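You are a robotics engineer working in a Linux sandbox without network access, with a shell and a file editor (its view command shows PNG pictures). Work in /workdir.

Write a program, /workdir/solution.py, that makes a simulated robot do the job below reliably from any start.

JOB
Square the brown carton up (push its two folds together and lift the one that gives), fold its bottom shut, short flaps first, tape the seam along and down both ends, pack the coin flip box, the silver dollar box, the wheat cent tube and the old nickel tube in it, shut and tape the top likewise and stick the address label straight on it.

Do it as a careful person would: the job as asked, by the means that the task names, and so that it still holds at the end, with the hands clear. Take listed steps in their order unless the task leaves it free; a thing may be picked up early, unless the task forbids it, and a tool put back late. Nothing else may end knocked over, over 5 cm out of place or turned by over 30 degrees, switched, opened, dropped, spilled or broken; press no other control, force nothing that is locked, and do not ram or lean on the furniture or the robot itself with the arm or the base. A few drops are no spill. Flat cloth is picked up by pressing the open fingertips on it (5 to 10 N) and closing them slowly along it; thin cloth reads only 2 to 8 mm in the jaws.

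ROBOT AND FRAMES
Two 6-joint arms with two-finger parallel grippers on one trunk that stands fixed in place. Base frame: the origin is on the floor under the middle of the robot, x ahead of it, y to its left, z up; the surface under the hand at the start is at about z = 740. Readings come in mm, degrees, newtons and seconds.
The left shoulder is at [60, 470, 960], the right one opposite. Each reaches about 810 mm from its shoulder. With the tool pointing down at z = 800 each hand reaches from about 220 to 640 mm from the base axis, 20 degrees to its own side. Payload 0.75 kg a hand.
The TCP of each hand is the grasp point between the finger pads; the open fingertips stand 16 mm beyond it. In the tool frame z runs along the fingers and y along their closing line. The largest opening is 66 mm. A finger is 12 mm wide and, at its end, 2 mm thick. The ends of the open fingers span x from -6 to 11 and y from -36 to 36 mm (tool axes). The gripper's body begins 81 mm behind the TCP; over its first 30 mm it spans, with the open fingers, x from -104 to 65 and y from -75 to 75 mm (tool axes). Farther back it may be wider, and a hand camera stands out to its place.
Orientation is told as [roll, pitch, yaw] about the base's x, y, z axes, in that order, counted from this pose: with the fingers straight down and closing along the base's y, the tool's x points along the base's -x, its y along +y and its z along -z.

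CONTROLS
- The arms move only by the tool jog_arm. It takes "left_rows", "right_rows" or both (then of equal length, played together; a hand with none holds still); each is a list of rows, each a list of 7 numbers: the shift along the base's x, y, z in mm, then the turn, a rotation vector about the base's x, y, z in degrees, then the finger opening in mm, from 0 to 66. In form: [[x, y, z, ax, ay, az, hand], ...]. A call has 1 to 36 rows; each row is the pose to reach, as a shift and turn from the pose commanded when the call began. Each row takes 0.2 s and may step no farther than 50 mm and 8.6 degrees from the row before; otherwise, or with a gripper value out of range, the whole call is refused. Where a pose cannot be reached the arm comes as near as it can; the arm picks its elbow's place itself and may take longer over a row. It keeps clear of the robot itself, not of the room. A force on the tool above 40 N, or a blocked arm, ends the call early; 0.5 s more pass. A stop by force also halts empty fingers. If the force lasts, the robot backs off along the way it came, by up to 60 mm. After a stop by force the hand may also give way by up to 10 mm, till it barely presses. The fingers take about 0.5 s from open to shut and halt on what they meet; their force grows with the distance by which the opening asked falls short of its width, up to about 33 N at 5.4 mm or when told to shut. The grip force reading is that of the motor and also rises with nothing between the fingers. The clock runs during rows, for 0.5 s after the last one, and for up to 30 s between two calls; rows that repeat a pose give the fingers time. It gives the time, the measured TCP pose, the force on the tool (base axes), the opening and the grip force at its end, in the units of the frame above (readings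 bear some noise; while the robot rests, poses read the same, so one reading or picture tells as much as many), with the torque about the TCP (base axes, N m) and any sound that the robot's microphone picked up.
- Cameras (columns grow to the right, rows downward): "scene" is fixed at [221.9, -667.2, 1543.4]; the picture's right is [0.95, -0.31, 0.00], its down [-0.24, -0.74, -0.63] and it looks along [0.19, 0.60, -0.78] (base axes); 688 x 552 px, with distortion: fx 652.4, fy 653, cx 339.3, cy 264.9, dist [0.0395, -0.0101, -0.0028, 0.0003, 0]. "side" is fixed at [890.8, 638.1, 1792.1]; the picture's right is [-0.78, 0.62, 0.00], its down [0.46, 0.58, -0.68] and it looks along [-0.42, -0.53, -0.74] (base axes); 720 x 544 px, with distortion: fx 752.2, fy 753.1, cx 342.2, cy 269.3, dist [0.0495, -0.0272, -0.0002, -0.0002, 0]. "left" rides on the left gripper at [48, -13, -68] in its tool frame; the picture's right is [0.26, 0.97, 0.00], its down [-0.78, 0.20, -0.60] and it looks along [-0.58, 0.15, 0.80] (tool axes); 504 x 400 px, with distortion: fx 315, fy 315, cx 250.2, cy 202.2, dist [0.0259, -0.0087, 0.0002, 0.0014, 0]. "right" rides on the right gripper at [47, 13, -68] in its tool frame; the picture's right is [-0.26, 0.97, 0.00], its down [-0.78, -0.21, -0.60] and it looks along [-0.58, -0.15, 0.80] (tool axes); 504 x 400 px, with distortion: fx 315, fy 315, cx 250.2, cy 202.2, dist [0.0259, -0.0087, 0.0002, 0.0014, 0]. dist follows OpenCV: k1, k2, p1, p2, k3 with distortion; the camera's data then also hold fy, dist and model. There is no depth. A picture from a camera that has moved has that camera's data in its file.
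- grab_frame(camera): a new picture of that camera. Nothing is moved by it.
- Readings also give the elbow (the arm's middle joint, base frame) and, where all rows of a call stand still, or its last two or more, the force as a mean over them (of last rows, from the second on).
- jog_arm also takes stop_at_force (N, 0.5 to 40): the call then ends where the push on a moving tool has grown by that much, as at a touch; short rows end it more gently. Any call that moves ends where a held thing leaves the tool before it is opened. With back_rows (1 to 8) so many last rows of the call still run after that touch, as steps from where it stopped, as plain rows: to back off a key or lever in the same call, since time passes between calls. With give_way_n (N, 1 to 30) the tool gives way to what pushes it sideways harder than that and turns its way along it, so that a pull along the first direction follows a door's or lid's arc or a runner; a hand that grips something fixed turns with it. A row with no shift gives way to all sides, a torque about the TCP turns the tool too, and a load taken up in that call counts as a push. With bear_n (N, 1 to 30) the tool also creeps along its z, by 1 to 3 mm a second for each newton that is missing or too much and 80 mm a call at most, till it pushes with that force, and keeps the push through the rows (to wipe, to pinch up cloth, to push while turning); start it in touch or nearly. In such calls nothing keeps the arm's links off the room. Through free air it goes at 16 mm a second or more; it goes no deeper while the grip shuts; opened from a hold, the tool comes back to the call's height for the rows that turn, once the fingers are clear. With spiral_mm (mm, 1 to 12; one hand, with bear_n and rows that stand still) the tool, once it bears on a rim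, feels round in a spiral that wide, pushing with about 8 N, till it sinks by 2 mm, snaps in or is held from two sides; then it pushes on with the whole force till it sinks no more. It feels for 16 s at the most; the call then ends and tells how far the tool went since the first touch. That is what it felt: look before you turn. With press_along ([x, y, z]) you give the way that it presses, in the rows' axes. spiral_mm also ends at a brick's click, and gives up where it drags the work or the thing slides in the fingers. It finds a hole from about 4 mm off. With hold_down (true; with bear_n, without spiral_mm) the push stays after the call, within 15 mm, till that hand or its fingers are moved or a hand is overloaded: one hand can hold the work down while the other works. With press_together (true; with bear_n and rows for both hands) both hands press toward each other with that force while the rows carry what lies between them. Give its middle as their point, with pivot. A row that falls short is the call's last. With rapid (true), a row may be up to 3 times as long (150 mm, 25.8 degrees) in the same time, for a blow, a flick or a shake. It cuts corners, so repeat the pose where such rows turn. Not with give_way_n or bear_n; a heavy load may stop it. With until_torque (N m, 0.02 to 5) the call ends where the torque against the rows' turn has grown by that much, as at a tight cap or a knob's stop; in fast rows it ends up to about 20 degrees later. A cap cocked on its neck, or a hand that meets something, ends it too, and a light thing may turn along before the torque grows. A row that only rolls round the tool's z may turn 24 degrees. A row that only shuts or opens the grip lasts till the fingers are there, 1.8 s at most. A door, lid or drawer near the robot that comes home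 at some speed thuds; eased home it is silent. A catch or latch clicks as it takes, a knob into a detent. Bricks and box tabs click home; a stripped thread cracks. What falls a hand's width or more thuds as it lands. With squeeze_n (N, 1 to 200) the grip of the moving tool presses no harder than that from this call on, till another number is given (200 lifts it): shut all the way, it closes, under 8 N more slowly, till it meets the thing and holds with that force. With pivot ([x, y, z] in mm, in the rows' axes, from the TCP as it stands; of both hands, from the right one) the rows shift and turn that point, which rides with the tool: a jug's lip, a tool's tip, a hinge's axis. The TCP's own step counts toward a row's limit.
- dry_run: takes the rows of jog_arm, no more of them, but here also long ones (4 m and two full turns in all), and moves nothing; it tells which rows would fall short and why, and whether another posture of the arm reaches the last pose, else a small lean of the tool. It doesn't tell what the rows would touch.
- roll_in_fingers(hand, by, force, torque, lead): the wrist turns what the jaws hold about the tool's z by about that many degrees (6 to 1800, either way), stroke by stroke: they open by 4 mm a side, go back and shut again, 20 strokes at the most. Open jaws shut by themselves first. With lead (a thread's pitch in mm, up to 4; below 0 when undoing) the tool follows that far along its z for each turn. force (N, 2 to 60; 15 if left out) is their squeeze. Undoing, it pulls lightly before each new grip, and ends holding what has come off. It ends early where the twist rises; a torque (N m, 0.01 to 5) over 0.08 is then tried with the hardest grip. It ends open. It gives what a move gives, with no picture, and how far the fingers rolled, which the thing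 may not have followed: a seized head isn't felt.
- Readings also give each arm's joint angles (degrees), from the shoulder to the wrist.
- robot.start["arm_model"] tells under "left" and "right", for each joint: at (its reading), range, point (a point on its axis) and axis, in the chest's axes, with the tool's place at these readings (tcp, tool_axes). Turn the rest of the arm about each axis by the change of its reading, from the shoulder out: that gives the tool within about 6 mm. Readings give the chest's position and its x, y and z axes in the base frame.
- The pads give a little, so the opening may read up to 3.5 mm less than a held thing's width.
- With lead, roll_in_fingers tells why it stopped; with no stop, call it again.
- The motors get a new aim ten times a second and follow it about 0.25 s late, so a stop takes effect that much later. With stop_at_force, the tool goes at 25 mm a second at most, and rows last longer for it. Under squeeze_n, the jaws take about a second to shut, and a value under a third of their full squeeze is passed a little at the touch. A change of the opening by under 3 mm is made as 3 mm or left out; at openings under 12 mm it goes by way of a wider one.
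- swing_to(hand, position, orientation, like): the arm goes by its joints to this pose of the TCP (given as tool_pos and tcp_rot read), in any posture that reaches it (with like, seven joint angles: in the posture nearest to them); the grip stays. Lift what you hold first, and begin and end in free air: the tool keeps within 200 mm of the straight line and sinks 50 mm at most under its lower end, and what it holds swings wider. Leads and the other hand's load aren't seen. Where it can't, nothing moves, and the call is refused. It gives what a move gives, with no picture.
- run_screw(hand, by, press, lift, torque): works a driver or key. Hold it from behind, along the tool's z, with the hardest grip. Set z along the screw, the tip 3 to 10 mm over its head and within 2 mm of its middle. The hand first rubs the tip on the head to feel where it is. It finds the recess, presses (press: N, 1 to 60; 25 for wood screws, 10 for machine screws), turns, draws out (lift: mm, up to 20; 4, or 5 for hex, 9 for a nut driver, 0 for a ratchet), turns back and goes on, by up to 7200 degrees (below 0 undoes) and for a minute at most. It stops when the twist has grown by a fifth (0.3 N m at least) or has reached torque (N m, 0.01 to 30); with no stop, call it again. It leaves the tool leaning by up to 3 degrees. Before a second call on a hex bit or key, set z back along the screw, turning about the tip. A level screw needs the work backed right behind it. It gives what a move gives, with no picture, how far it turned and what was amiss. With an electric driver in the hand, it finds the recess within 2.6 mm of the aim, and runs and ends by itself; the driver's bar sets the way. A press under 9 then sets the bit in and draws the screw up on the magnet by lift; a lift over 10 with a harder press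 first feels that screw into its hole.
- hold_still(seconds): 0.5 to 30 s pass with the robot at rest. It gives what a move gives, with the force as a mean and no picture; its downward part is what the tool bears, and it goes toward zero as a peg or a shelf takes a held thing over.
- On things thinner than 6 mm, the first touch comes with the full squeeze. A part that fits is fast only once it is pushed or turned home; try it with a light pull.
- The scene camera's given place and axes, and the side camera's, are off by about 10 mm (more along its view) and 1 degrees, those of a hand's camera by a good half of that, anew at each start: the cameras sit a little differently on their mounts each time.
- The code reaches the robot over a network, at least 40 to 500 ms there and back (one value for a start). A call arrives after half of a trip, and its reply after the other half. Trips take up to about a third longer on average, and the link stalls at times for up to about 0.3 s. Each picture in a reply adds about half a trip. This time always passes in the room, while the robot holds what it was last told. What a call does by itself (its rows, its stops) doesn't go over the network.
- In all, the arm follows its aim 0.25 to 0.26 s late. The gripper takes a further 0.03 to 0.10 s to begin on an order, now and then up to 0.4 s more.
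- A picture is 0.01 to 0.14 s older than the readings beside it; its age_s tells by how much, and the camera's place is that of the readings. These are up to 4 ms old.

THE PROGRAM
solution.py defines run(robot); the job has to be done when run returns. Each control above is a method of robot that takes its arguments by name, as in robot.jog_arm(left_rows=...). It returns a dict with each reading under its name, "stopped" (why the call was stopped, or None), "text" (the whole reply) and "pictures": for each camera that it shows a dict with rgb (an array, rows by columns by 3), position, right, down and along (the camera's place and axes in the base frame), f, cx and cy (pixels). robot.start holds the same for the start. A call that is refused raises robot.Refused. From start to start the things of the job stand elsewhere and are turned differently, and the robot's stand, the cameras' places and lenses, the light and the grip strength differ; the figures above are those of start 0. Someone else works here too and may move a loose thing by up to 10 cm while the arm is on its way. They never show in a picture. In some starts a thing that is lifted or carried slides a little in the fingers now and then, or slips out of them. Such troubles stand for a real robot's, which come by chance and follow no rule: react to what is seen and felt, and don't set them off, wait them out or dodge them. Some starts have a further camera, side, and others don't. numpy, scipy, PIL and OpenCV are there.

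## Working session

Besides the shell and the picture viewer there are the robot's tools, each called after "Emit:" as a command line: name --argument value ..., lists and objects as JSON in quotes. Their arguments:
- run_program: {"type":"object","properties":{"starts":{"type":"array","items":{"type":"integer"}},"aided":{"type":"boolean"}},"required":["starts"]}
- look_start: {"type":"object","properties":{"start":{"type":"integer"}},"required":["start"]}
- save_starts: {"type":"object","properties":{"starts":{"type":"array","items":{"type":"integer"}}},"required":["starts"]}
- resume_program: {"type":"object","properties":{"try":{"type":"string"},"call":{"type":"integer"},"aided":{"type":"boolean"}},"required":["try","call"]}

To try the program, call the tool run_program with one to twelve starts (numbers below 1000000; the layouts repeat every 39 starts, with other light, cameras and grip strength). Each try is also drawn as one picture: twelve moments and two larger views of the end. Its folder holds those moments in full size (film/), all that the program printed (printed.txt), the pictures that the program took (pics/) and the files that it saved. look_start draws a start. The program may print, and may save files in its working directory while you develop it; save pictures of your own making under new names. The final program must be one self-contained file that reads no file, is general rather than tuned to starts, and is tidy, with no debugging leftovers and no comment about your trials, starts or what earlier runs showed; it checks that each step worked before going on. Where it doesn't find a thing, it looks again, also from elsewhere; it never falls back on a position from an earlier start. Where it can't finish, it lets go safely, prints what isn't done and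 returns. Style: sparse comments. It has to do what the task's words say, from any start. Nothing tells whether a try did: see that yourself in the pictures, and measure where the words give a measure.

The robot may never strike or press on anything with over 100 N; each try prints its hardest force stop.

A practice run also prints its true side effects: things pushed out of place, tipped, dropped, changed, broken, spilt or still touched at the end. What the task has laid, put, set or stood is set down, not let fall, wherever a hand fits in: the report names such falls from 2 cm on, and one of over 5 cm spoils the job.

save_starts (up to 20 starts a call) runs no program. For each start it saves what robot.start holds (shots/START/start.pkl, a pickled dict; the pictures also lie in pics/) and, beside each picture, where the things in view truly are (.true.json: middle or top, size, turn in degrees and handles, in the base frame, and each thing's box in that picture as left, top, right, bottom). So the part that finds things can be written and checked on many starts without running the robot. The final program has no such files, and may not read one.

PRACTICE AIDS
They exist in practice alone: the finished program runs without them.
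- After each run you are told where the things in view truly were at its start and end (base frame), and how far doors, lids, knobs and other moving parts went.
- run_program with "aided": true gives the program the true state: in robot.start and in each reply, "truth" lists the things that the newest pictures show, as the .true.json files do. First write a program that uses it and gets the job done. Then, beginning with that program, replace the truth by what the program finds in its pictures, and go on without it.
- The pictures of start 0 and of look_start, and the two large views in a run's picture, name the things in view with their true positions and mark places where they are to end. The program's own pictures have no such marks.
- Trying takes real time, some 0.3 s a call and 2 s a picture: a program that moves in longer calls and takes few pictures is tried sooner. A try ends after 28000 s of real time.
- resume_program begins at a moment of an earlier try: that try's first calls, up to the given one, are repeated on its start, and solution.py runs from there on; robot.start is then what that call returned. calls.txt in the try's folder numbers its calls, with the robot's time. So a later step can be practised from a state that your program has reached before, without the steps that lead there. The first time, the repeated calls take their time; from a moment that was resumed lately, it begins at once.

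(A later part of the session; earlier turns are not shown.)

```bash
cd /workdir && cat src/f_job.py
```

```text
# ---------------------------------------------------------------- finding things

SURVEY = {
    'left': ((-43, -27, 137, -70, 31, 95), (-20, 28, 82, -64, 74, 41), (-2, 30, 80, -59, 74, 63),
             (-4, 18, 71, -65, 62, -85), (-7, -21, 107, -46, 89, -43), (-58, 17, 93, 68, 52, -57),
             (-61, -3, 121, 37, 72, -8), (-58, 5, 89, 50, 60, 118), (-55, 7, 92, 45, 29, 127)),
    'right': ((47, 20, 85, -39, 86, 30), (61, 18, 78, -37, 96, 37), (0, 20, 66, 35, 87, 52),
              (-14, -15, 105, 0, 100, 0), (27, 14, 90, -29, 25, -85), (-3, 28, 81, 67, 90, -40),
              (-28, -6, 120, 25, 100, -33), (3, -33, 142, 61, 46, -101))}

# A thing's shape, the lowest and highest x, y and azimuth to try, the steps between, the least match, and its size.
Sought = namedtuple('Sought', 'shape low high step least size', defaults=[()])
SOUGHT = {'table edge': Sought(lying(TABLE_EDGE), (100, 0, -8), (400, 0, 8), (4, 1, .5), 15),
          'leaflet': Sought(lying(LEAFLET), (480, -520, -40), (860, 150, 40), (12, 16, 4), 20),
          'carton': Sought(lying(FLAT), (280, -460, -140), (660, 60, -40), (10, 10, 4), 7),
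          'gun': Sought(lying(GUN, 769), (180, -820, -70), (660, -250, 100), (14, 14, 10), 15),
          'feeder': Sought(lying(FEEDER), (400, -120, -70), (780, 420, 70), (10, 10, 10), 15),
          'board': Sought(lying(BOARD), (230, -80, 0), (600, 460, 172), (14, 14, 8), 10)}
FALLEN = {name: [Sought(lying(part), (180, -330, 0, 745), (640, 500, 340, 745), (12, 12, 20, 4), 14, size)
                 for size, part in faces(*GOODS[name])] for name in GOODS}
SOUGHT.update({name: ways[0]._replace(low=(180, -180, 0, 745), high=(640, 500, 160, 745)) for name, ways in FALLEN.items()})


class Finder(Planner):
    def __init__(self, robot):
        super().__init__(robot)
        self.fixed_cameras = [name for name in robot.start['pictures'] if name not in ('left', 'right')]
        self.fixes, self.woods = {}, {}
        self.fallen = set()
        self.sleeve = self.box = None
        self.quarters = 0  # turns that the carton has made since its bottom was taped

    def picture(self, name):
        return self.corrected(View(name, self.call('grab_frame', camera=name)['pictures'][name], self))

    def corrected(self, view):
        view.eye, view.axes = view.placed(self.fixes.get(view.name, np.zeros(12)))
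        view.wood = self.woods.get(view.name, view.wood)
        return view

    def pictures(self, *arms):
        return [self.picture(name) for name in [arm.name for arm in arms] + self.fixed_cameras]

    def survey(self):
        """Shows the table to the cameras from many sides, calibrates arms and cameras by it and finds the things."""
        self.things['unseen'] = [block(vec(600, 0, TABLE), 0, (800, 1800, 100))]
        self.put('leaflet', vec(560, -200, 0))
        self.things['leaflet'] = [b._replace(half=b.half + 240 * Y) for b in self.things['leaflet']]
        for arm in self.arms:
            self.swing(arm, arm.goal + vec(0, -2, 1, 0, 0, 0))
        self.park()
        views = self.pictures(*self.arms)
        for arm in self.arms:
            for posture in SURVEY[arm.name]:
                self.travel(arm, vec(*posture), rest=2)
                views.append(self.picture(arm.name))
            views += self.pictures()
            self.park(arm)
        tracks = feature_tracks(views)
        self.calibrate(views, tracks)
        tops = []
        for name, height in (('feeder', 815), ('coin flip box', 788), ('silver dollar box', 774)):
            found = self.seek(name, views)
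            tops += [level(found.pose, height)] * int(found.match > SOUGHT[name].least)
        self.calibrate(views, tracks, tops)
        for arm in self.arms:
            arm.offset = self.fixes[arm.name][:6]
            arm.goal = arm.goal + arm.offset
        missing = [name for name in SOUGHT if not self.recognise(name, views)]
        for name in missing:
            self.locate(name, near=False)
        del self.things['unseen']

    def calibrate(self, views, tracks, tops=()):
        self.fixes = calibrate(views, tracks, tops)
        if 'left' not in self.fixes or 'right' not in self.fixes:
            raise Failed('a hand camera could not be calibrated')
        table = lattice(range(350, 600, 10), range(-600, 300, 10), [TABLE])
        for name in {view.name for view in views}:
            own = [self.corrected(view) for view in views if view.name == name]
            self.woods[name] = np.median(np.vstack([v.rgb[v.pixels(table)][v.clear[v.pixels(table)] > 0] for v in own]), 0)
        for view in views:
            self.corrected(view).cache = {key: view.cache[key] for key in view.cache if not isinstance(key, tuple)}

    def seek(self, name, views, reach=None):
        found = []
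        for shape, low, high, step, _, size in FALLEN[name] if name in self.fallen else [SOUGHT[name]]:
            low, high, step = np.array([low, high, step], float)
            if reach:
                low[:2], high[:2] = self.places[name][:2] - reach, self.places[name][:2] + reach
            best = search(views, shape, lattice(*map(np.arange, low, high + step / 2, step)), 0.6 * step)
            found.append(best._replace(pose=np.r_[best.pose, size]))
        return max(found, key=lambda f: f.match)

    def recognise(self, name, views, reach=None):
        found = self.seek(name, views, reach)
        if found.match < SOUGHT[name].least or name in GOODS and not shows(views, name, top_of(found.pose)):
            return False
        self.put(name, found.pose)
        return True

    def view_from(self, arm, target, turn=0, distance=380, dip=52):
        """A picture of a point by a hand's camera, from the side of its own shoulder or turned from there."""
        facing = azimuth_of(target - arm.shoulder) + turn

        def way(choice):
            return looking(arm, target, distance + choice[2], facing + choice[0], choice[1])

        def parts(choice):
            yield self.ease(arm, [way(choice)], ignore=(), fingers=True, held=arm.held)
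            yield self.room(arm, arm.solve(*way(choice)[:2])[None], arm.width)[0] / 30 if slack(arm.solve(*way(choice)[:2])) > 0 else -1

        choice, ease = cheapest(lattice(range(-40, 41, 10), dip + vec(-17, -7, 3, 13), (0, 60, 120)), parts,
                                lambda c: abs(c[0]) / 100 + abs(c[1] - dip) / 100 + c[2] / 400)
        if ease <= 0:
            return []
        if abs(arm.solve(*way(choice)[:2]) - arm.goal).max() > 12 or not arm.idle:
            arm.width = arm.width if len(arm.held) else OPEN
            self.travel(arm, way(choice), rest=2)
        arm.idle = True
        return [self.picture(arm.name)]

    def looks(self, target, arms, distance=380, right_turn=0):
        """Views of a point, more and from further sides each time that they are asked for."""
        views = []
        for turns, farther in (((-22, 22), 0), ((50, -50), 100), ((0, 75), 200)):
            for arm in arms:
                for turn in turns[len(arms) - 1:]:
                    views += self.view_from(arm, target, turn * arm.side + right_turn * (arm is self.right),
                                            distance + farther + 150 * (arm is not arms[-1]))
            views += self.pictures()
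            yield views

    def locate(self, name, near=True):
        sought = SOUGHT[name]
        target = level(self.places[name] if near else np.mean([sought.low, sought.high], 0), TABLE + 20)
        arm = self.left if target[1] > 0 else self.right
        for i, views in enumerate(self.looks(target, [arm], 420)):
            if self.recognise(name, views, 130 if near and i == 0 else None):
                return self.places[name]
        raise Failed(f'the {name} is not to be seen')

    def still_there(self, name, *arms):
        """Looks from where the hands are, and tells whether a thing lies where it was seen last."""
        before = self.places[name]
        if not self.recognise(name, self.pictures(*arms), 130):
            self.locate(name)
            return False
        now = self.places[name]
        return norm(now[:2] - before[:2]) < 12 and abs(wrap(now[2] - before[2], 90 if name in GOODS else 360)) < 8

    def see_carton(self, stands=False):
        """Finds the carton as it lies, flat or opened, and tells instead whether it stands, if that may be."""
        middle = level(self.sleeve, TABLE + 75)
        self.things['carton'] = [block(level(middle, TABLE), self.sleeve[2], (330, 250, 160))]
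        if stands:
            self.things['carton'].append(block(level(self.place, TABLE), 0, (330, 330, 250)))
        for i, views in enumerate(self.looks(middle, self.arms, 430)):
            shifts = np.arange(-50 - 50 * i, 51 + 50 * i, 10)
            found = search(views, sleeve, self.sleeve * (1, 1, 1, 0) + lattice(
                shifts, shifts, range(-12 - 8 * i, 13 + 8 * i, 4), range(2, 125, 6)), (6, 6, 2.5, 4))
            upright = stands and fit_box(views, upright_flaps(self.place, UPSIDE_DOWN), 140, False)
            if upright and upright.match > max(found.match, LEAST_MATCH):
                self.note_box(upright.pose, UPSIDE_DOWN)
                return
            if found.pose[3] < 6 and self.recognise('carton', views):
                return self.note_flat()
            if found.match > LEAST_MATCH:
                x, y, azimuth, shear = self.sleeve = found.pose
                centre = vec(x, y, TABLE) + 75 * cos(shear) * heading(azimuth)
                self.places['carton'] = np.r_[(vec(x, y, 0) + 75 * heading(azimuth))[:2], azimuth]
                self.things['carton'] = [block(centre, azimuth, (224 + 150 * abs(cos(shear)), 246, 4 + 150 * sin(shear)))]
                return
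        raise Failed('the carton is not to be seen')

    def note_flat(self):
        pose = self.places['carton']
        self.sleeve = np.r_[(level(pose) - 75 * heading(pose[2]))[:2], pose[2], 0]

    def note_box(self, pose, height):
        self.box = Box(pose, height)
        self.things['carton'] = [self.box.block]

    def see_gun(self):
        """How the gun sits in the right hand, as the left hand on the seam sees it."""
        found = search([self.picture('left')], held_gun(*self.right.pose), lattice(range(-35, 26, 5), range(10, 76, 2)), (3, 1.2))
        say('  gun in hand', found.pose, found.match)
        return found

    def see_box(self, expected, arms=None, taped=False):
        """The standing carton, sought round the place where it should be and with the flaps that it should have."""
        self.things['carton'] = [expected.block]
        for i, views in enumerate(self.looks(expected.at(0, 0, -10), arms or self.arms, right_turn=62 * taped)):
            for reach in (40, 130)[i > 0:]:
                found = fit_box(views, expected, reach, taped)
                if found.match > LEAST_MATCH + 3 * (reach == 40) - i:
                    self.note_box(found.pose, expected.height)
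                    return views
        raise Failed('the carton is not to be seen')

    def see_roll(self):
        """Finds the carton with its bottom taped, on whichever side it rests."""
        middle = level(self.box.rim, TABLE + 100)
        self.things['carton'] = [block(level(middle, TABLE), self.box.azimuth, (250, 250, 175))]
        grid = self.box.pose[:3] + lattice(range(-130, 131, 10), range(-130, 131, 10), range(-40, 41, 5))
        for views in self.looks(middle, self.arms, 420):
            found = [search(views, rolled(quarters), grid, (6, 6, 3), keep=2) for quarters in range(4)]
            second, best = np.argsort([f.score for f in found])[-2:]
            if found[best].match > 11 and found[best].score > 1.4 * found[second].score:
                self.quarters, box = best, upright_flaps(found[best].pose, UPRIGHT)
                if best == 2:
                    return self.note_box(fit_box(views, box, 10, False).pose, UPRIGHT)
                return self.note_box(shut(box).pose, UPSIDE_DOWN)
        raise Failed('the carton is not to be seen')

    def check_box(self, *arms, taped=False):
        """Raises if the cameras, from where they are, see the carton elsewhere than before."""
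        found = fit_box(self.pictures(*arms), self.box, 120, taped)
        say('  check box', found.pose, found.match)
        if found.match > LEAST_MATCH and norm((found.pose - self.box.pose)[:3] * (1, 1, 2)) > 12:
            self.note_box(found.pose, self.box.height)
            raise Failed('the carton has been moved')

    def tape_shares(self):
        """Looks at the shut carton, and tells how much of the right end, the seam and the left end is taped."""
        views = self.see_box(shut(self.box), taped=True)
        box, shares = self.box, []
        for points, normal in (([box.at(-112, 0, -d) for d in (12, 17, 22, 27)], -box.along),
                               ([box.at(a, 0, 2) for a in range(-100, 101, 10)], Z),
                               ([box.at(112, 0, -d) for d in (12, 17, 22, 27)], box.along)):
            tint = tape_tint(views, box, np.array(points), normal)
            say('  tape', (100 * tint).round())
            shares.append(np.mean(~(tint < 0.12)))
        return shares

    def seen_inside(self, name):
        """Whether the right hand, from above the open carton, sees a good's colour in it."""
        views = self.view_from(self.right, self.box.at(0, 0, -90), dip=80)
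        for view in views:
            view.wood = 0.6 * view.wood
        return shows(views, name, self.box.rim + lattice(range(-66, 67, 3), range(-99, 100, 3), [0]) @ about(2, self.box.azimuth - 90).T)

    def label_on_feeder(self):
        pose = self.places['feeder']
        spots = level(pose, TABLE + 75) + lattice((-10, 15, 40), (-34, 34), [0]) @ about(2, pose[2]).T
        white = [view.colour('white', 1)[view.pixels(spots)].mean() for view in self.pictures(self.left)]
        say('  label on feeder', white)
        return max(white) > 30

    def see_label(self):
        """Where the label lies on the carton (along, across and turn), or None unless it lies flat."""
        views, box = self.see_box(self.box, taped=True), self.box
        found = search(views, lying(LABEL, box.height + 3), np.r_[box.pose[:3]] + lattice(
            range(-70, 71, 7), range(-70, 71, 7), range(-40, 41, 8)), (4, 4, 4))
        off = level(found.pose - box.pose[:3])
        say('  label', off @ box.along, off @ box.across, found.pose[2] - box.azimuth, found.match)
        return vec(off @ box.along, off @ box.across, found.pose[2] - box.azimuth) if found.match > 35 else None


LEAST_MATCH = 13


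def top_of(pose):
    """Points all over the top of a good."""
    x, y, z = pose[4:]
    return level(pose, pose[3]) + lattice(np.arange(-x / 2, x / 2, 3), np.arange(-y / 2, y / 2, 3), [z]) @ about(2, pose[2]).T


def shows(views, name, points):
    """Whether a good's own colour is seen at some of these points."""
    say('  shows', name, [np.sum(view.colour(GOODS[name][0], 1)[view.pixels(points)] > 25) for view in views]) if len(views) == 1 else 0
    return any(np.sum(view.colour(GOODS[name][0], 1)[view.pixels(points)] > 25) >= 6 for view in views)


def fit_box(views, expected, reach, taped):
    shape, loose = standing(expected.height, taped), vec(1, 1, 1, 1, *[not taped] * 4)
    shifts = np.arange(-reach, reach + 1, 10)
    grid = expected.pose + lattice(shifts, shifts, np.arange(-reach, reach + 1, 10) / 2, *[[0]] * 5)
    pose = search(views, shape, grid, vec(6, 6, 3, 3, 4, 4, 4, 4) * loose, keep=2).pose
    for i in () if taped else range(4, 8):
        scan = np.tile(pose, (64, 1))
        scan[:, i] = np.linspace(-30, 159, 64)
        pose = scan[scores(views, shape, scan, 2).argmax()]
    return search(views, shape, pose[None], vec(2, 2, 1, 1.5, 2, 2, 2, 2) * loose, keep=1)


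def tape_tint(views, box, points, normal):
    """How much the carton's colour at points of the seam differs from that beside them; nan where unseen."""
    tint = np.full(len(points), np.nan)
    for view in views:
        rows, columns = view.pixels(points[:, None] + vec(-14, -8, 8, 14, -44, -38, 38, 44)[:, None] * box.across)
        colour = np.log(cv2.GaussianBlur(view.rgb, (0, 0), 0.8)[rows, columns] + 10.0)
        seen = view.clear[rows, columns].all(1) & (unit(view.eye - points) @ normal > 0.3)
        change = np.median(colour[:, :4], 1) - np.median(colour[:, 4:], 1)
        tint = np.fmax(tint, np.where(seen & (change[:, 0] > -0.3), norm(change), np.nan))
    return tint
```

```bash
cd /workdir && sed -n 1,330p src/g_job.py
```

```text
# ---------------------------------------------------------------- the job

class Job(Finder):
    def __init__(self, robot):
        super().__init__(robot)
        self.place = self.gun_home = None
        self.taken = {}  # for each arm: what it holds, the way to put that back, and its weight
        self.twist = 0  # of the label in the fingers
        self.doubts = []

    def approach(self, arm, way):
        """Goes through free air to a pose, and has its opening on arrival."""
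        self.travel(arm, way)
        self.move(arm, way._replace(push=NONE))

    def lift(self, *arms, by=80):
        self.move_both({arm: [shifted(arm.way, by * Z, push=NONE)] for arm in arms})

    def back_off(self, *arms):
        """Takes the hands off whatever they touch, and brings the commands back in step with the arms."""
        for arm in arms or self.arms:
            if arm.idle:
                continue
            with suppress(Failed):
                if not len(arm.held):
                    self.grip(arm, max(arm.width, min(OPEN, arm.opening + 14)), squeeze_n=200)
            for away in (60 * Z - 30 * arm.way.R[:, 2], 50 * Z, -40 * arm.way.R[:, 2]):
                with suppress(Failed):
                    self.move(arm, shifted(arm.way, away, push=NONE))
                    break
            with suppress(Failed):
                self.swing(arm, arm.goal)
            arm.idle = not len(arm.held)
        for arm in arms or self.arms:
            with suppress(Failed):
                if arm.idle and not len(arm.held):
                    self.park(arm)
                    self.grip(arm, OPEN)
                    arm.idle = True

    def attempt(self, step, *arguments, tries=3, arms=(), then=None):
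        """Tries a step until it comes off; after a failure the arms back off, and then something else may be done."""
        for count in range(1, tries + 1):
            try:
                if count > 1 and then:
                    then()
                return step(*arguments)
            except Failed as trouble:
                say('  TROUBLE', step.__name__, trouble)
                if count == tries:
                    raise
                self.back_off(*arms)

    def hold(self, arm, name, way, balls, weight):
        arm.held, arm.grasped = balls, arm.opening
        self.taken[arm] = name, way, weight
        self.things.pop(name, None)

    def set_down(self, arm, pose=None, way=None):
        """Sets what a hand holds down with a pose, or where it was taken from."""
        name, back, weight = self.taken[arm]
        if name == 'gun':
            return self.lay_gun()
        way = way or back
        self.travel(arm, shifted(way, 90 * Z))
        self.move(arm, shifted(way, 22 * Z, width=0, push=weight), rest=0)
        self.move(arm, shifted(way, Z, width=0), step=8, rest=2)
        arm.held = NOTHING
        if name in self.places:
            self.put(name, self.places[name] if pose is None else pose)
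        self.grip(arm, way.width)
        self.lift(arm, by=95)

    def let_go(self):
        self.back_off()
        for arm in self.arms:
            with suppress(Failed):
                if len(arm.held):
                    self.set_down(arm)
                self.park(arm)

    def pinch(self, arm, ways, least=1.2, most=6):
        self.approach(arm, ways[0])
        if ways[1:-1]:
            self.move(arm, *ways[1:-1])
        self.settle(arm)
        self.move(arm, ways[-1], step=15)
        if not least < self.grip(arm, 0) < most:
            self.move(arm, *ways[::-1])
            raise Failed('the flap is not between the fingers')

    # ------------------------------------------------------------ squaring

    def slide_sheet(self):
        """Draws the flat carton under the right fingertips to where both hands reach its folds."""
        for _ in range(4):
            pose = self.places['carton']
            shift = level(self.squaring_place(pose, self.place)[0] - pose)
            if not shift.any():
                return
            point = level(pose, TABLE + 12) + 50 * heading(pose[2])
            ways = dragging_ways(point, shift, azimuth_of(point - self.right.shoulder), 8)
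            self.approach(self.right, ways[0])
            if self.sleeve[3]:
                self.move(self.right, *ways[1:], step=12)
                self.sleeve[:2] += shift[:2]
                self.see_carton()
                continue
            if self.still_there('carton', self.right):
                self.move(self.right, *ways[1:], step=12)
                self.locate('carton')
            self.note_flat()

    def beside_folds(self, lean, up, press=0):
        pose = self.places['carton']
        return {arm: [touch(level(pose, TABLE + up) + out * heading(pose[2]), R, 0, -press * Z)]
                for arm, out, R in ((self.left, -195, leaning(*lean)), (self.right, 199, leaning(pose[2] + 180, 20)))}

    def buckle(self, lean, up):
        """Pushes the folds together, the right fingertip so far up; tells where the crease is that the right fold rose about."""
        left, right, pose = self.left, self.right, self.places['carton']
        a = heading(pose[2])
        self.move_both(self.beside_folds(lean, 4), step=8)
        self.move_both(self.beside_folds(lean, 3, 6), rest=2)
        z0 = right.tip[2]
        fold = level(pose, right.tip[2] + up) + 185 * a
        self.move(right, *[touch(fold + out * a + over * Z, right.way.R, 0, -push * a)
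                           for out, over, push in ((12, 2, 0), (4, 0, 0), (-12, 0, 2))], step=5)
        say('  buckle', np.round(vec(*lean) - (pose[2], 0, 0)), up, 'real %.1f' % (right.tip[2] - z0), end=' ')
        crease = right.tip - 150 * a - 5 * Z
        runs = opening_ways(left.way.p + left.way.R @ TIP, crease, pose[2], lean)
        self.move_both({arm: run[:6] for arm, run in zip(self.arms, runs)}, step=10)
        say('  opened', right.tip - crease, left.tip - (left.way.p + left.way.R @ TIP))
        if norm(right.pose[0] - right.way.p) < 20:
            return crease
        self.move_both({left: [runs[0][0]._replace(push=-8 * Z)], right: [shifted(runs[1][0], 3 * Z, push=-2 * a)]}, step=12)

    def open_sheet(self):
        """Pushes the two folds together until the right one rises, and lifts that one on."""
        if self.sleeve[3] < 25:
            self.slide_sheet()
        lean = self.squaring(self.places['carton'])[0]
        for arm, ways in self.beside_folds(lean, 90).items():
            self.approach(arm, ways[0])
        if not self.sleeve[3] and not self.still_there('carton', *self.arms):
            raise Failed('the flat carton has been moved')
        self.move_both(self.beside_folds(lean, 20))
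        for up in (4, 3, 5):
            crease = self.buckle(lean, up)
            if crease is not None:
                break
        else:
            raise Failed('neither fold gives')
        azimuth = self.places['carton'][2]
        runs = opening_ways(self.left.tip, crease, azimuth, lean)
        self.move_both({arm: run[6:14] for arm, run in zip(self.arms, runs)}, step=12, rest=5)
        self.move_both({arm: run[14:] for arm, run in zip(self.arms, runs)}, step=12)
        self.sleeve = np.r_[(crease - 110 * heading(azimuth))[:2], azimuth, 90]
        self.see_carton()

    def stand_up(self):
        right, box = self.right, upright_flaps(self.place, UPSIDE_DOWN)
        self.park(self.left)
        reach, carry = standing_ways(self.sleeve, box, self.standing_up(self.sleeve, self.place)[0])
        self.pinch(right, reach)
        self.move(right, *carry[:-1], step=15, turn=4)
        self.move(right, carry[-1], step=8)
        self.grip(right, 40)
        self.lift(right)
        self.see_box(box)

    def square_up(self):
        def go_on():
            if not self.box and self.sleeve[3] < 70:
                self.open_sheet()
                if self.sleeve[3] < 70:
                    raise Failed('the carton does not stay square')
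            if not self.box:
                self.stand_up()

        self.place = self.work_place()[0]
        self.note_flat()
        self.attempt(go_on, tries=7, then=lambda: self.see_carton(stands=self.sleeve[3] >= 70))

    # ------------------------------------------------------------ closing

    def shift_box(self):
        """Carries the open carton by its near flap back to the work place."""
        box, goal = self.box, Box(np.r_[self.place, self.box.pose[3:]], self.box.height)
        start, end = (Way(b.near.hinge + 55 * b.near.out(box.near.angle), pointing(-b.near.out(box.near.angle), b.across), 40)
                      for b in (box, goal))
        self.pinch(self.right, [shifted(start, 70 * Z), start])
        self.move(self.right, shifted(start, 10 * Z, width=0, push=0.9 * Z), shifted(end, 10 * Z, width=0, push=0.9 * Z),
                  end._replace(width=0), step=10, turn=4)
        self.grip(self.right, 40)
        self.lift(self.right)
        self.see_box(goal)

    def drag_box(self):
        """Draws the taped carton back to the work place under the right fingertips, if it stands far from it."""
        for _ in range(3):
            shift = level(self.place - self.box.pose[:3])
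            if norm(shift) < 30:
                return
            point = self.box.at(0, 0, 2) - 25 * unit(shift)
            ways = dragging_ways(point, shift, azimuth_of(point - self.right.shoulder), 14)
            self.approach(self.right, ways[0])
            self.move(self.right, *ways[1:], step=12)
            self.see_box(Box(self.box.pose + np.r_[shift, [0] * 5], self.box.height), taped=True)

    def bent(self, flap, angle):
        """The carton as it should be with one flap at a new angle."""
        pose = self.box.pose.copy()
        pose[4 + ('left', 'right', 'near', 'far').index(flap)] = angle
        return Box(pose, self.box.height)

    def fold_short_flap(self, name):
        """A skewed carton would jam the flap, so the left hand first holds it while the right one sets it square."""
        left, right, box = self.left, self.right, self.box
        hold = [shifted(way, 10 * Z) for way in near_flap_ways(box)[0]] if name == 'right' and abs(box.shear - 90) > 7 else None
        if hold:
            self.pinch(left, hold)
        self.pinch(right, short_fold_ways(box, getattr(box, name))[0])
        if hold:
            self.box = box = box.sheared(90)
            self.move(right, short_fold_ways(box, box.right)[0][1]._replace(width=0), step=6, turn=3)
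            self.move(left, hold[1], hold[1], *hold[::-1])
        self.move(right, *short_fold_ways(box, getattr(box, name))[1], step=12)
        self.see_box(self.bent(name, 70))

    def crease_short_flap(self, name):
        straddle, squeeze, release = crease_ways(self.box, getattr(self.box, name))
        self.approach(self.right, straddle[0])
        self.move(self.right, *straddle[1:], step=15)
        with suppress(Failed):
            self.move(self.right, *squeeze, rest=20, squeeze_n=12)
        self.move(self.right, *release, step=15, squeeze_n=200)
        self.see_box(self.bent(name, 90))

    def out_of_place(self):
        off = self.box.pose[:3] - self.place
        planned = min(self.closing_eases(upright_flaps(self.place, self.box.height)))
        return norm(off * (1, 1, 2)) > 10 and min(self.closing_eases(self.box)) < min(0.3, planned - 0.1)

    def shut_short_flaps(self):
        for _ in range(7):
            if self.out_of_place():
                self.shift_box()
            name = 'right' if self.box.right.angle < max(42, self.box.left.angle) else 'left'
            angle = getattr(self.box, name).angle
            if angle > 74:
                return
            (self.fold_short_flap if angle < 42 else self.crease_short_flap)(name)
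        if min(self.box.pose[4:6]) < 45:
            raise Failed('the short flaps do not stay down')

    def shut_long_flaps(self):
        """Ends with the left hand holding both long flaps down."""
        left, right, box = self.left, self.right, self.box
        pinch, bend, meet, release, press = near_flap_ways(box)
        self.park(right)
        self.pinch(left, pinch)
        self.move(left, *bend, rest=2)
        self.approach(right, meet[0])
        self.move(right, *meet[1:], rest=2)
        self.move(left, *release)
        self.move(right, *press, rest=2)
        pinch, bend = far_flap_ways(box)
        self.pinch(left, pinch)
        self.move(left, *bend, rest=2)
        self.lift(right, by=100)
        self.grip(right, OPEN)
        self.see_box(shut(box), [right])
        if min(self.box.pose[6:]) < 72:
            raise Failed('a long flap stands open')

    def hold_seam(self):
        hold = far_flap_ways(self.box)[1][-1]
        self.approach(self.left, shifted(hold, 70 * Z))
        self.move(self.left, shifted(hold, 10 * Z, push=NONE), hold, step=15, rest=2)

    def look_again(self):
        self.see_box(self.box)

    # ------------------------------------------------------------ taping

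    def take_gun(self):
        right = self.right
        self.approach(right, shifted(self.gun_ways(self.places['gun'])[0], 130 * Z))
        if not self.still_there('gun', right):
            self.gun_home = self.places['gun']
            raise Failed('the tape gun has been moved')
        if self.gun_home is None:
            self.gun_home = self.places['gun']
        way, lifting = self.gun_ways(self.places['gun'])
        self.move(right, shifted(way, 50 * Z), way, rest=2)
        self.settle(right)
        if abs(self.grip(right, 0, squeeze_n=11) - 22.5) > 4:
            self.move(right, way, shifted(way, 130 * Z), squeeze_n=200)
            raise Failed('the tape gun is not between the fingers')
        self.hold(right, 'gun', way, gun_balls(DIPPED), GUN_WEIGHT)
        self.move(right, *lifting[:-1], step=12, rest=2)
        self.grip(right, 0, squeeze_n=200)
        self.move(right, lifting[-1]._replace(push=GUN_WEIGHT), step=15, rest=0)
        self.travel(right, GUN_READY)

    def lay_gun(self):
        right, (way, lifting) = self.right, self.gun_ways(self.gun_home)
        self.travel(right, GUN_READY)
        self.travel(right, lifting[-1])
        self.move(right, *lifting[-2::-1], step=15, rest=2)
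        right.held = NOTHING
        self.put('gun', self.gun_home)
        self.move(right, way, way, way, shifted(way, 130 * Z), rest=2)

    def put_gun_back(self):
        """Lays the gun where it belongs, from the hand or from wherever it has fallen."""
        right, home = self.right, self.gun_home
        if 'gun' not in self.things and not len(right.held):
            self.places['gun'] = np.r_[right.pose[0][:2], home[2]]
            self.locate('gun')
        for _ in range(3):
            if len(right.held):
                self.lay_gun()
                self.still_there('gun', right)
            off = self.places['gun'] - home
            if norm(off[:2]) < 25 and abs(wrap(off[2])) < 18:
                return
            self.take_gun()
        self.lay_gun()
```

```bash
cd /workdir && sed -n 330,600p src/g_job.py; cat dev/dev.py
```

```text
        self.lay_gun()

    def run_tape(self, grip, first_strip):
        left, right, box = self.left, self.right, self.box
        start, first, second, cut, away = self.taping(box, grip)
        self.move(right, *start, rest=2)
        self.heard = ''
        self.move(right, *first, step=6, turn=3, rest=2)
        say('  heard', self.heard.count('rip'), self.heard.count('snap'))
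        if first_strip and self.heard.count('rip') < 3:
            raise Failed('the tape does not take')
        self.move(left, *self.side_hold(box, left.way), step=12, rest=2)
        self.move(right, *second, step=6, turn=3, rest=2)
        say('  heard', self.heard.count('rip'), self.heard.count('snap'))
        self.move(right, *cut, step=6, turn=3, rest=2)
        say('  heard', self.heard.count('rip'), self.heard.count('snap'))
        self.move(right, *away, step=18)

    def present_gun(self):
        """Fetches the gun to the right end of the seam, and tells how it sits in the hand."""
        if 'gun' not in self.things:
            self.put_gun_back()
        self.take_gun()
        self.approach(self.right, tape_ways(self.box, DIPPED)[0][0])
        found = self.see_gun()
        if found.match < 22 or not (-25 < found.pose[0] < 12 and abs(found.pose[1] - GUN_DIP) < 12):
            raise Failed('the tape gun sits askew in the fingers')
        return gun_grip(found.pose)

    def tape(self, first_strip):
        """Lays a strip over the seam that the left hand holds, and tells whether tape was heard to run off."""
        left, right = self.arms
        grip = self.attempt(self.present_gun, tries=6, arms=[right])
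        try:
            self.run_tape(grip, first_strip)
        except Failed as trouble:
            say('  TROUBLE', trouble)
            self.back_off(right)
        laid = self.heard.count('rip') >= 3
        self.move(left, left.way._replace(push=NONE), shifted(left.way, 60 * Z + 20 * self.box.along, width=OPEN, push=NONE))
        left.idle = True
        self.attempt(self.put_gun_back, arms=[right])
        return laid

    def close(self):
        """Shuts the flaps and tapes them, over again where the tape has gaps."""
        self.attempt(self.shut_short_flaps, tries=4, then=self.look_again)
        held = False
        for _ in range(4):
            self.attempt(self.hold_seam if held else self.shut_long_flaps, tries=4, then=self.look_again)
            shares = self.tape_shares() if self.tape(not held) or held else (0, 0, 0)
            if min(shares) > 0.7 and shares[1] > 0.9:
                return
            held = shares[1] > 0.3
            if not held:
                self.look_again()
        if not held:
            raise Failed('the tape does not hold the flaps')
        self.doubts.append('the tape may have gaps')

    def flip(self):
        if self.quarters == 2:
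            return
        if self.quarters == 0:
            self.drag_box()
        goal = upright_flaps(self.place, UPSIDE_DOWN)
        runs = {arm: here[:5] + there[5:] for arm, here, there
                in zip(self.arms, flip_ways(self.box, self.quarters), flip_ways(goal, self.quarters))}
        for arm, run in runs.items():
            self.approach(arm, run[0])
        self.move_both({arm: run[1:2] for arm, run in runs.items()})
        self.move_both({arm: run[2:] for arm, run in runs.items()}, step=9)
        self.move_both({arm: [arm.way._replace(width=OPEN)] for arm in self.arms}, rest=2)
        self.see_roll()
        if self.quarters != 2:
            raise Failed('the carton has not turned over')

    def turn_over(self):
        self.attempt(self.flip, tries=5, then=self.see_roll)

    # ------------------------------------------------------------ packing

    def take_good(self, arm, name):
        choice = self.grasp(arm, name, self.places[name])[0]
        self.approach(arm, shifted(good_grasp(self.places[name], *choice), 100 * Z))
        if not self.still_there(name, arm):
            raise Failed(f'the {name} has been moved')
        pose = self.places[name]
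        period = 90 if abs(pose[4] - pose[5]) < 3 else 180
        way = good_grasp(pose, choice[0] + wrap(pose[2] - choice[0], period), choice[1])
        self.move(arm, shifted(way, 40 * Z), way, step=15, rest=2)
        self.settle(arm)
        if abs(self.grip(arm, 0) - pose[5] + 1) > 3.5:
            self.move(arm, way, shifted(way, 100 * Z))
            self.still_there(name, arm)
            raise Failed(f'the {name} is not between the fingers')
        middle = level(pose, pose[3] + pose[6] / 2)
        self.hold(arm, name, way, np.array([np.r_[(middle + s * heading(pose[2]) - way.p) @ way.R, pose[5] * 0.6]
                                            for s in (pose[4] - pose[5]) * vec(-.5, 0, .5)]), Z)
        self.move(arm, shifted(way, 90 * Z, width=0, push=Z))

    def hand_over(self, name):
        """The left hand sets a good down where the right one reaches it."""
        left = self.left
        if not len(left.held):
            self.take_good(left, name)
        tilt = np.arccos(min(1, -self.taken[left][1].R[2, 2])) / DEG
        pose = self.handover_place(name, tilt)[0]
        self.set_down(left, pose, good_grasp(pose, *self.grasp(left, name, pose, [tilt])[0]))
        left.idle = True

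    def over_carton(self, way):
        return shifted(way, (TABLE + 225 - way.p[2]) * Z)

    def lower_in(self, name, along, base):
        right, size = self.right, self.places[name][4:]
        way = packing_way(self.box, size, along, base)
        self.travel(right, self.over_carton(way), rest=1)
        self.check_box()
        self.move(right, self.over_carton(way), shifted(way, 30 * Z))
        self.move(right, way, step=10, rest=2)
        right.held = NOTHING
        self.grip(right, min(OPEN, size[1] + 9))
        self.move(right, self.over_carton(way)._replace(width=None, push=NONE), rest=2)

    def strayed(self, name):
        """Whether a good that has left the hand lies outside the carton."""
        if self.seen_inside(name):
            return False
        self.fallen.add(name)
        try:
            self.locate(name)
        except Failed:
            self.doubts.append(f'the {name} is not to be seen in the carton')
            return False
        if self.gaps(level(self.places[name], TABLE + 20)[None], [n for n in self.things if n != 'carton']) > 0:
            return True
        del self.things[name]
        return False

    def pack_good(self, name, along, base):
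        left, right = self.arms
        if name not in self.things and not len(left.held) and not len(right.held) and not self.strayed(name):
            return
        try:
            if not len(right.held):
                eases = [self.grasp(arm, name, self.places[name])[1] for arm in self.arms]
                if len(left.held) or eases[1] < np.clip(eases[0], 0.05, 0.5):
                    right.idle = True
                    self.hand_over(name)
                self.take_good(right, name)
            self.lower_in(name, along, base)
        except Slipped:
            self.places[name][:2] = (left if right.idle else right).pose[0][:2]
            raise
        if not self.seen_inside(name):
            raise Failed(f'the {name} is not seen in the carton')

    def make_ready(self):
        self.look_again()
        if self.out_of_place():
            for arm in self.arms:
                if len(arm.held):
                    self.set_down(arm)
            self.shift_box()

    def pack(self):
        if self.out_of_place():
            self.attempt(self.shift_box, then=self.look_again)
        tubes, flip_box, dollar_box = list(GOODS)[:2], 'coin flip box', 'silver dollar box'
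        for name, along in zip(tubes + [flip_box], (-48, 48, 0)):
            self.attempt(self.pack_good, name, along, 0, tries=7, then=self.make_ready)
        self.attempt(self.pack_good, dollar_box, 0, self.places[flip_box][6], tries=7, then=self.make_ready)
        self.grip(self.right, OPEN)
        self.see_box(self.box)

    # ------------------------------------------------------------ labelling

    def take_label(self):
        left, self.twist = self.left, self.peeling()
        self.approach(left, peeling_ways(self.places['feeder'], self.twist)[0][0])
        if not self.still_there('feeder', left):
            raise Failed('the label feeder has been moved')
        _, reach, pinch, peel = peeling_ways(self.places['feeder'], self.twist)
        self.move(left, *reach, step=12, rest=2)
        self.move(left, *pinch, rest=3)
        self.move(left, *peel, step=6, rest=3)
        if self.label_on_feeder():
            raise Failed('the label has stayed on the feeder')
        self.hold(left, 'label', reach[-1], np.array([(0, -30, 55, 40)]), NONE)

    def dab(self, alongs, across):
        self.approach(self.right, shifted(dab_ways(self.box, alongs[0], across)[0], 50 * Z))
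        for along in alongs:
            ways = dab_ways(self.box, along, across)
            self.move(self.right, *ways, step=15, rest=2)
            self.move(self.right, ways[0], rest=0)
        self.lift(self.right)

    def lay_label(self):
        """The left hand lays the label down, and lets go of it once the right one holds its far end."""
        if not len(self.left.held):
            return
        self.drag_box()
        left, right, box = self.left, self.right, self.box
        ways = labelling_ways(box, self.labelling(box, self.twist)[0], self.twist)
        self.park(right)
        self.travel(left, ways[0], rest=3)
        self.check_box(right, taped=True)
        self.move(left, *ways[1:5], step=5, rest=2)
        left.held = NOTHING
        dab = dab_ways(box, -38, LABEL_ACROSS)
        self.approach(right, shifted(dab[0], 80 * Z))
        self.move(right, *dab, step=12, rest=2)
        self.move(left, ways[5], rest=2)
        self.move(left, *ways[6:], step=6)
        self.move(right, dab[0])

    def label(self):
        self.park(self.right)
        self.attempt(self.take_label, tries=4, arms=[self.left])
        self.attempt(self.lay_label, then=lambda: self.see_box(self.box, [self.right], taped=True))
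        place = vec(0, LABEL_ACROSS, 0)
        for alongs in ((-15, 8, 28, 48), (-48, -24, 0, 24, 48)):
            self.park(self.left)
            self.attempt(self.dab, place[0] + vec(*alongs), place[1])
            self.move_both({arm: [arm.way._replace(width=OPEN)] for arm in self.arms})
            seen = self.see_label()
            if seen is not None and norm(seen[:2] - place[:2]) < 12:
                break
            place = place if seen is None else seen
        if seen is None or abs(seen[2]) > 8:
            raise Failed('the label does not lie flat and straight on the carton')

    def steps(self):
        return [('finding the things', self.survey), ('squaring the carton up', self.square_up),
                ('shutting and taping the bottom', self.close), ('turning the carton over', self.turn_over),
                ('packing the goods', self.pack), ('shutting and taping the top', self.close),
                ('sticking the label on', self.label), ('clearing the hands', self.park)]


def run(robot):
    job = Job(robot)
    steps = job.steps()
    for i, (_, step) in enumerate(steps):
        try:
            step()
        except Failed as trouble:
            job.let_go()
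            print(f'Stopped, as {trouble}. Not done:', ', '.join(words for words, _ in steps[i:]))
            break
    for doubt in job.doubts:
        print(f'Not confirmed: {doubt}')
"""development harness: logging, saving and resuming"""
import sys,pickle,os,time,cv2,numpy as np
sys.path.insert(0,'/workdir/dev')
import sol
from sol import *
np.set_printoptions(precision=1,suppress=True,linewidth=170)
OUT=open('out.txt','a',buffering=1)
def say(*a,**k): print(*a,file=OUT,**k)
sol.say=say
def pack(v):
    d=dict(v.__dict__); d['cache']={}; d['rgb']=cv2.imencode('.png',v.rgb)[1]; d['arm']=v.arm and v.arm.name; d['postures']={a.name:x for a,x in v.postures.items()}; return d
def unpack(d,arms):
    v=View.__new__(View); v.__dict__.update(d); v.rgb=cv2.imdecode(d['rgb'],1); A={a.name:a for a in arms}; v.arm=A.get(d['arm']); v.postures={A[n]:x for n,x in d['postures'].items()}; v.cache={}; return v
class Dev(Job):
    n=0; t=0; truth={}; times={}
    def __init__(s,robot):
        super().__init__(robot); s.truth={}; s.shots=[]; s.cases=[]; s.note(robot.start)
    def note(s,r):
        for t in r.get('truth') or []: s.truth[t['name']]=dict(t,n=s.n)
        s.t=r.get('t',s.t)
    def call(s,control,**k):
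        s.n+=1
        t0,t1=time.time(),s.t
        try: r=super().call(control,**k)
        except Exception as e: say(f'#{s.n} EXC',control,e); s.n-=0; raise
        s.note(r); s.reply=r
        s.times[control]=s.times.get(control,0)+vec(1,time.time()-t0,s.t-t1,len(k.get('left_rows') or k.get('right_rows') or ())*.2)
        if 'left_tool_pos' in r: s.last={k:v for k,v in r.items() if k not in('pictures','truth')}
        for a in s.arms:
            if norm(vec(*r.get(a.name+'_contact_force',[0])))>29 and control!='grab_frame': say(f'#{s.n} F{a.name[0]}%.0f'%norm(vec(*r[a.name+'_contact_force'])),end=' ')
        if r.get('stopped'): say(f'#{s.n} STOP',r['stopped'][:150])
        x=[l for l in r.get('text','').split('\n') if l and not l.startswith(('left_','right_','t:','chest','left joints','right joints','stopped','stops so far','heard'))]
        if x and control!='grab_frame': say(f'#{s.n} TEXT',*[l[:200] for l in x])
        if s.watch and control!='grab_frame': s.peek(*[a for a in s.arms if a.name+'_rows' in k])
        return r
    def check(s,reply,arms):
        with open('rests.pkl','ab') as f:
            for a in arms: pickle.dump(dict(n=s.n,arm=a.name,goal=a.goal,sense=a.sense,push=a.push,sent=a.sent,read=a.read,offset=a.offset,held=len(a.held),rows=reply.get('heard'),err=a.pose[0]-a.way.p),f)
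        super().check(reply,arms)
    def move(s,arm,*ways,**k):
        super().move(arm,*ways,**k)
        if k.get('turn')==3 and len(arm.held) and ways[-1].push[:2].any() and len(ways)<12: say('  at left wall err',(arm.pose[0]-arm.way.p)@about(2,s.box.azimuth),s.n)
    watch=()
    def peek(s,*arms):
        n=s.n; T={}
        for c in s.watch:
            r=s.call('grab_frame',camera=c); T.update({t['name']:t for t in r.get('truth') or []})
            cv2.imwrite(f'w_{n:04d}_{c}.jpg',r['pictures'][c]['rgb'][...,::-1])
        c=T.get('brown carton')
        say(f'#{n}',*[f"{a.name[0]} {a.pose[0]} w{a.opening:.1f} F{vec(*s.last[a.name+'_contact_force'])}" for a in arms],c and (c['centre'],c['yaw'],c['tilt']),' '.join(''.join(w[0] for w in k.split()[2:-1])+'%.0f'%t['now'] for k,t in T.items() if k.endswith(('flap','wall'))))
    def picture(s,name):
        v=super().picture(name); v.n=s.n; v.truth=s.reply.get('truth'); s.shots.append(pack(v)); return v
    def state(s): return {k:v for k,v in s.__dict__.items() if k not in('robot','shots','reply','views') and not callable(v)}
    def fresh(s,views): return {t['name']:t for v in views for t in v.truth or []}
    def recognise(s,name,views,reach=None):
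        t0=time.time(); seek=s.seek; got=[]; s.seek=lambda *a:got.append(seek(*a)) or got[0]
        try: ok=super().recognise(name,views,reach)
        finally: del s.seek
        f=got[0]; tr=true_pose(name,s.fresh(views)); e=''
        if tr is not None: e=f.pose[:len(tr)]-tr; e[2]=wrap(e[2],90 if 'dollar' in name else 180 if name in GOODS or name=='board' else 360)
        s.cases.append(('thing',name,[v.n for v in views],f,tr))
        say(f'#{s.n} {name}',f.pose,'m%.0f'%f.match,'err',e,'' if ok else 'MISSED'); return ok
    def see_box(s,expected,arms=None,**k):
        n=s.n
        try: V=super().see_box(expected,arms,**k)
        except Failed: say(f'#{s.n} box MISSED',sol.LAST.pose,'m%.0f'%sol.LAST.match,s.truth.get('brown carton')); raise
        finally: s.cases.append(('box',expected,[v['n'] for v in s.shots if v['n']>n],k))
        say(f'#{s.n} box',s.box.pose,'m%.0f'%sol.LAST.match,box_error(s.box,s.fresh(V))); return V
    def see_roll(s):
        n=s.n
        try: super().see_roll()
        finally: say(f'#{s.n} roll',s.quarters,s.box.pose,'m%.0f'%sol.LAST.match,box_error(s.box,{k:t for k,t in s.truth.items() if t['n']>n}))
    def see_carton(s,**k):
        n=s.n; near=s.sleeve
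        try: return super().see_carton(**k)
        finally:
            s.cases.append(('sleeve',near,[v['n'] for v in s.shots if v['n']>n])); T={k:t for k,t in s.truth.items() if t['n']>n}
            say(f'#{s.n} sleeve',s.sleeve,'true m%.0f'%sol.LAST.match,*[(T[k]['centre'],T[k]['yaw'],T[k]['tilt']) for k in T if k=='brown carton'],*[T[k]['now'] for k in T if k.endswith('wall')])
    def go(s,first=0,last=99):
        try:
            for i,(_,step) in enumerate(s.steps()):
                if first<=i<=last:
                    t0=time.time(); step(); s.save(str(i)); say(f'== {i} {step.__name__} done, real {time.time()-t0:.0f}')
        except Exception:
            import traceback; say(traceback.format_exc()[-700:])
        finally: s.dump(); say('doubts',s.doubts,'times',{k:np.round(v).tolist() for k,v in s.times.items()})
    def save(s,name):
        pickle.dump(s.state(),open(f'st_{name}.pkl','wb')); say('SAVED',name,'call',s.n,'t',s.t,end=' ') 
    def grip(s,arm,width,**k):
        r=super().grip(arm,width,**k)
        if width==0 and r>6: say(f'  grip {arm.name[0]} {r:.1f} {s.last[arm.name+"_finger_force"]}N',end=' ')
        return r
    def see_gun(s):
        f=super().see_gun(); t=s.truth.get('red tape gun'); say('   true gun tilt',t and (t['tilt'],s.n-t['n'])); return f
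    def dump(s): pickle.dump((s.state(),s.shots),open('log.pkl','wb'))
def load(run):
    st,shots=pickle.load(open(run+'/log.pkl','rb')); j=Dev.__new__(Dev); j.__dict__.update(st)
    views=[unpack(d,j.arms) for d in shots]
    for v in views: j.corrected(v)
    return j,views
class Fake:
    """stands in for the robot: goes where it is told"""
    Refused=RuntimeError
    def __init__(s,n): s.start=pickle.load(open(f'/workdir/shots/{n}/start.pkl','rb'))
def resume(robot,run,name):
    j=Dev.__new__(Dev); j.__dict__.update(pickle.load(open(f'/workdir/runs/{run}/st_{name}.pkl','rb'))); j.robot=robot; j.shots=[]; j.cases=[]; j.note(robot.start); j.reply=robot.start
    for a in j.arms: a.take(robot.start); a.__dict__.setdefault('trim',np.zeros(6)); a.__dict__.setdefault('idle',True); a.__dict__.setdefault('in_step',True)
    return j
def true_flat(j):
    T={k:t for k,t in j.truth.items() if t['n']==j.n}
    if 'brown carton' in T: t=T['brown carton']; return vec(*t['centre'][:2],t['yaw'])
    t=T['brown carton back wall']; c=np.array(t['centre']); a=unit(level(np.array(t['pivot'])-c)); return vec(*(c-150*a)[:2],azimuth_of(a))

_search=sol.search
def search_(*a,**k): sol.LAST=_search(*a,**k); return sol.LAST
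sol.search=search_
def true_pose(name,T):
    def tr(n,d=0,dyaw=0,key='centre'):
        if n in T: t=T[n]; return vec(*(np.reshape(t[key],-1)+d*heading(t['yaw']+dyaw))[:2],t['yaw']+dyaw)
    if name in GOODS: return np.r_[tr(name,0,90*('tube' in name)),T[name]['foot_top_z'][0]] if name in T else None
    return {'carton':lambda:tr('brown carton',75),'gun':lambda:tr('red tape gun',key='handles'),'feeder':lambda:tr('address label',0,90),'board':lambda:tr('goods board'),'leaflet':lambda:tr('carton leaflet',-95,90)}.get(name,lambda:None)()
def box_error(b,T):
    o={}
    for k,t in T.items():
        if k.endswith(('bottom' if b.height>UPRIGHT else 'top')+' flap'):
            n=min(('left','right','near','far'),key=lambda n:norm(getattr(b,n).hinge-t['pivot'])); f=getattr(b,n); d=f.hinge-t['pivot']
            o[n]=f"{n[0]}{t['now']:.0f}({d@b.along:.0f},{d@b.across:.0f},{d[2]:.0f})"
    return 'true '+' '.join(o[n] for n in('left','right','near','far') if n in o)
```

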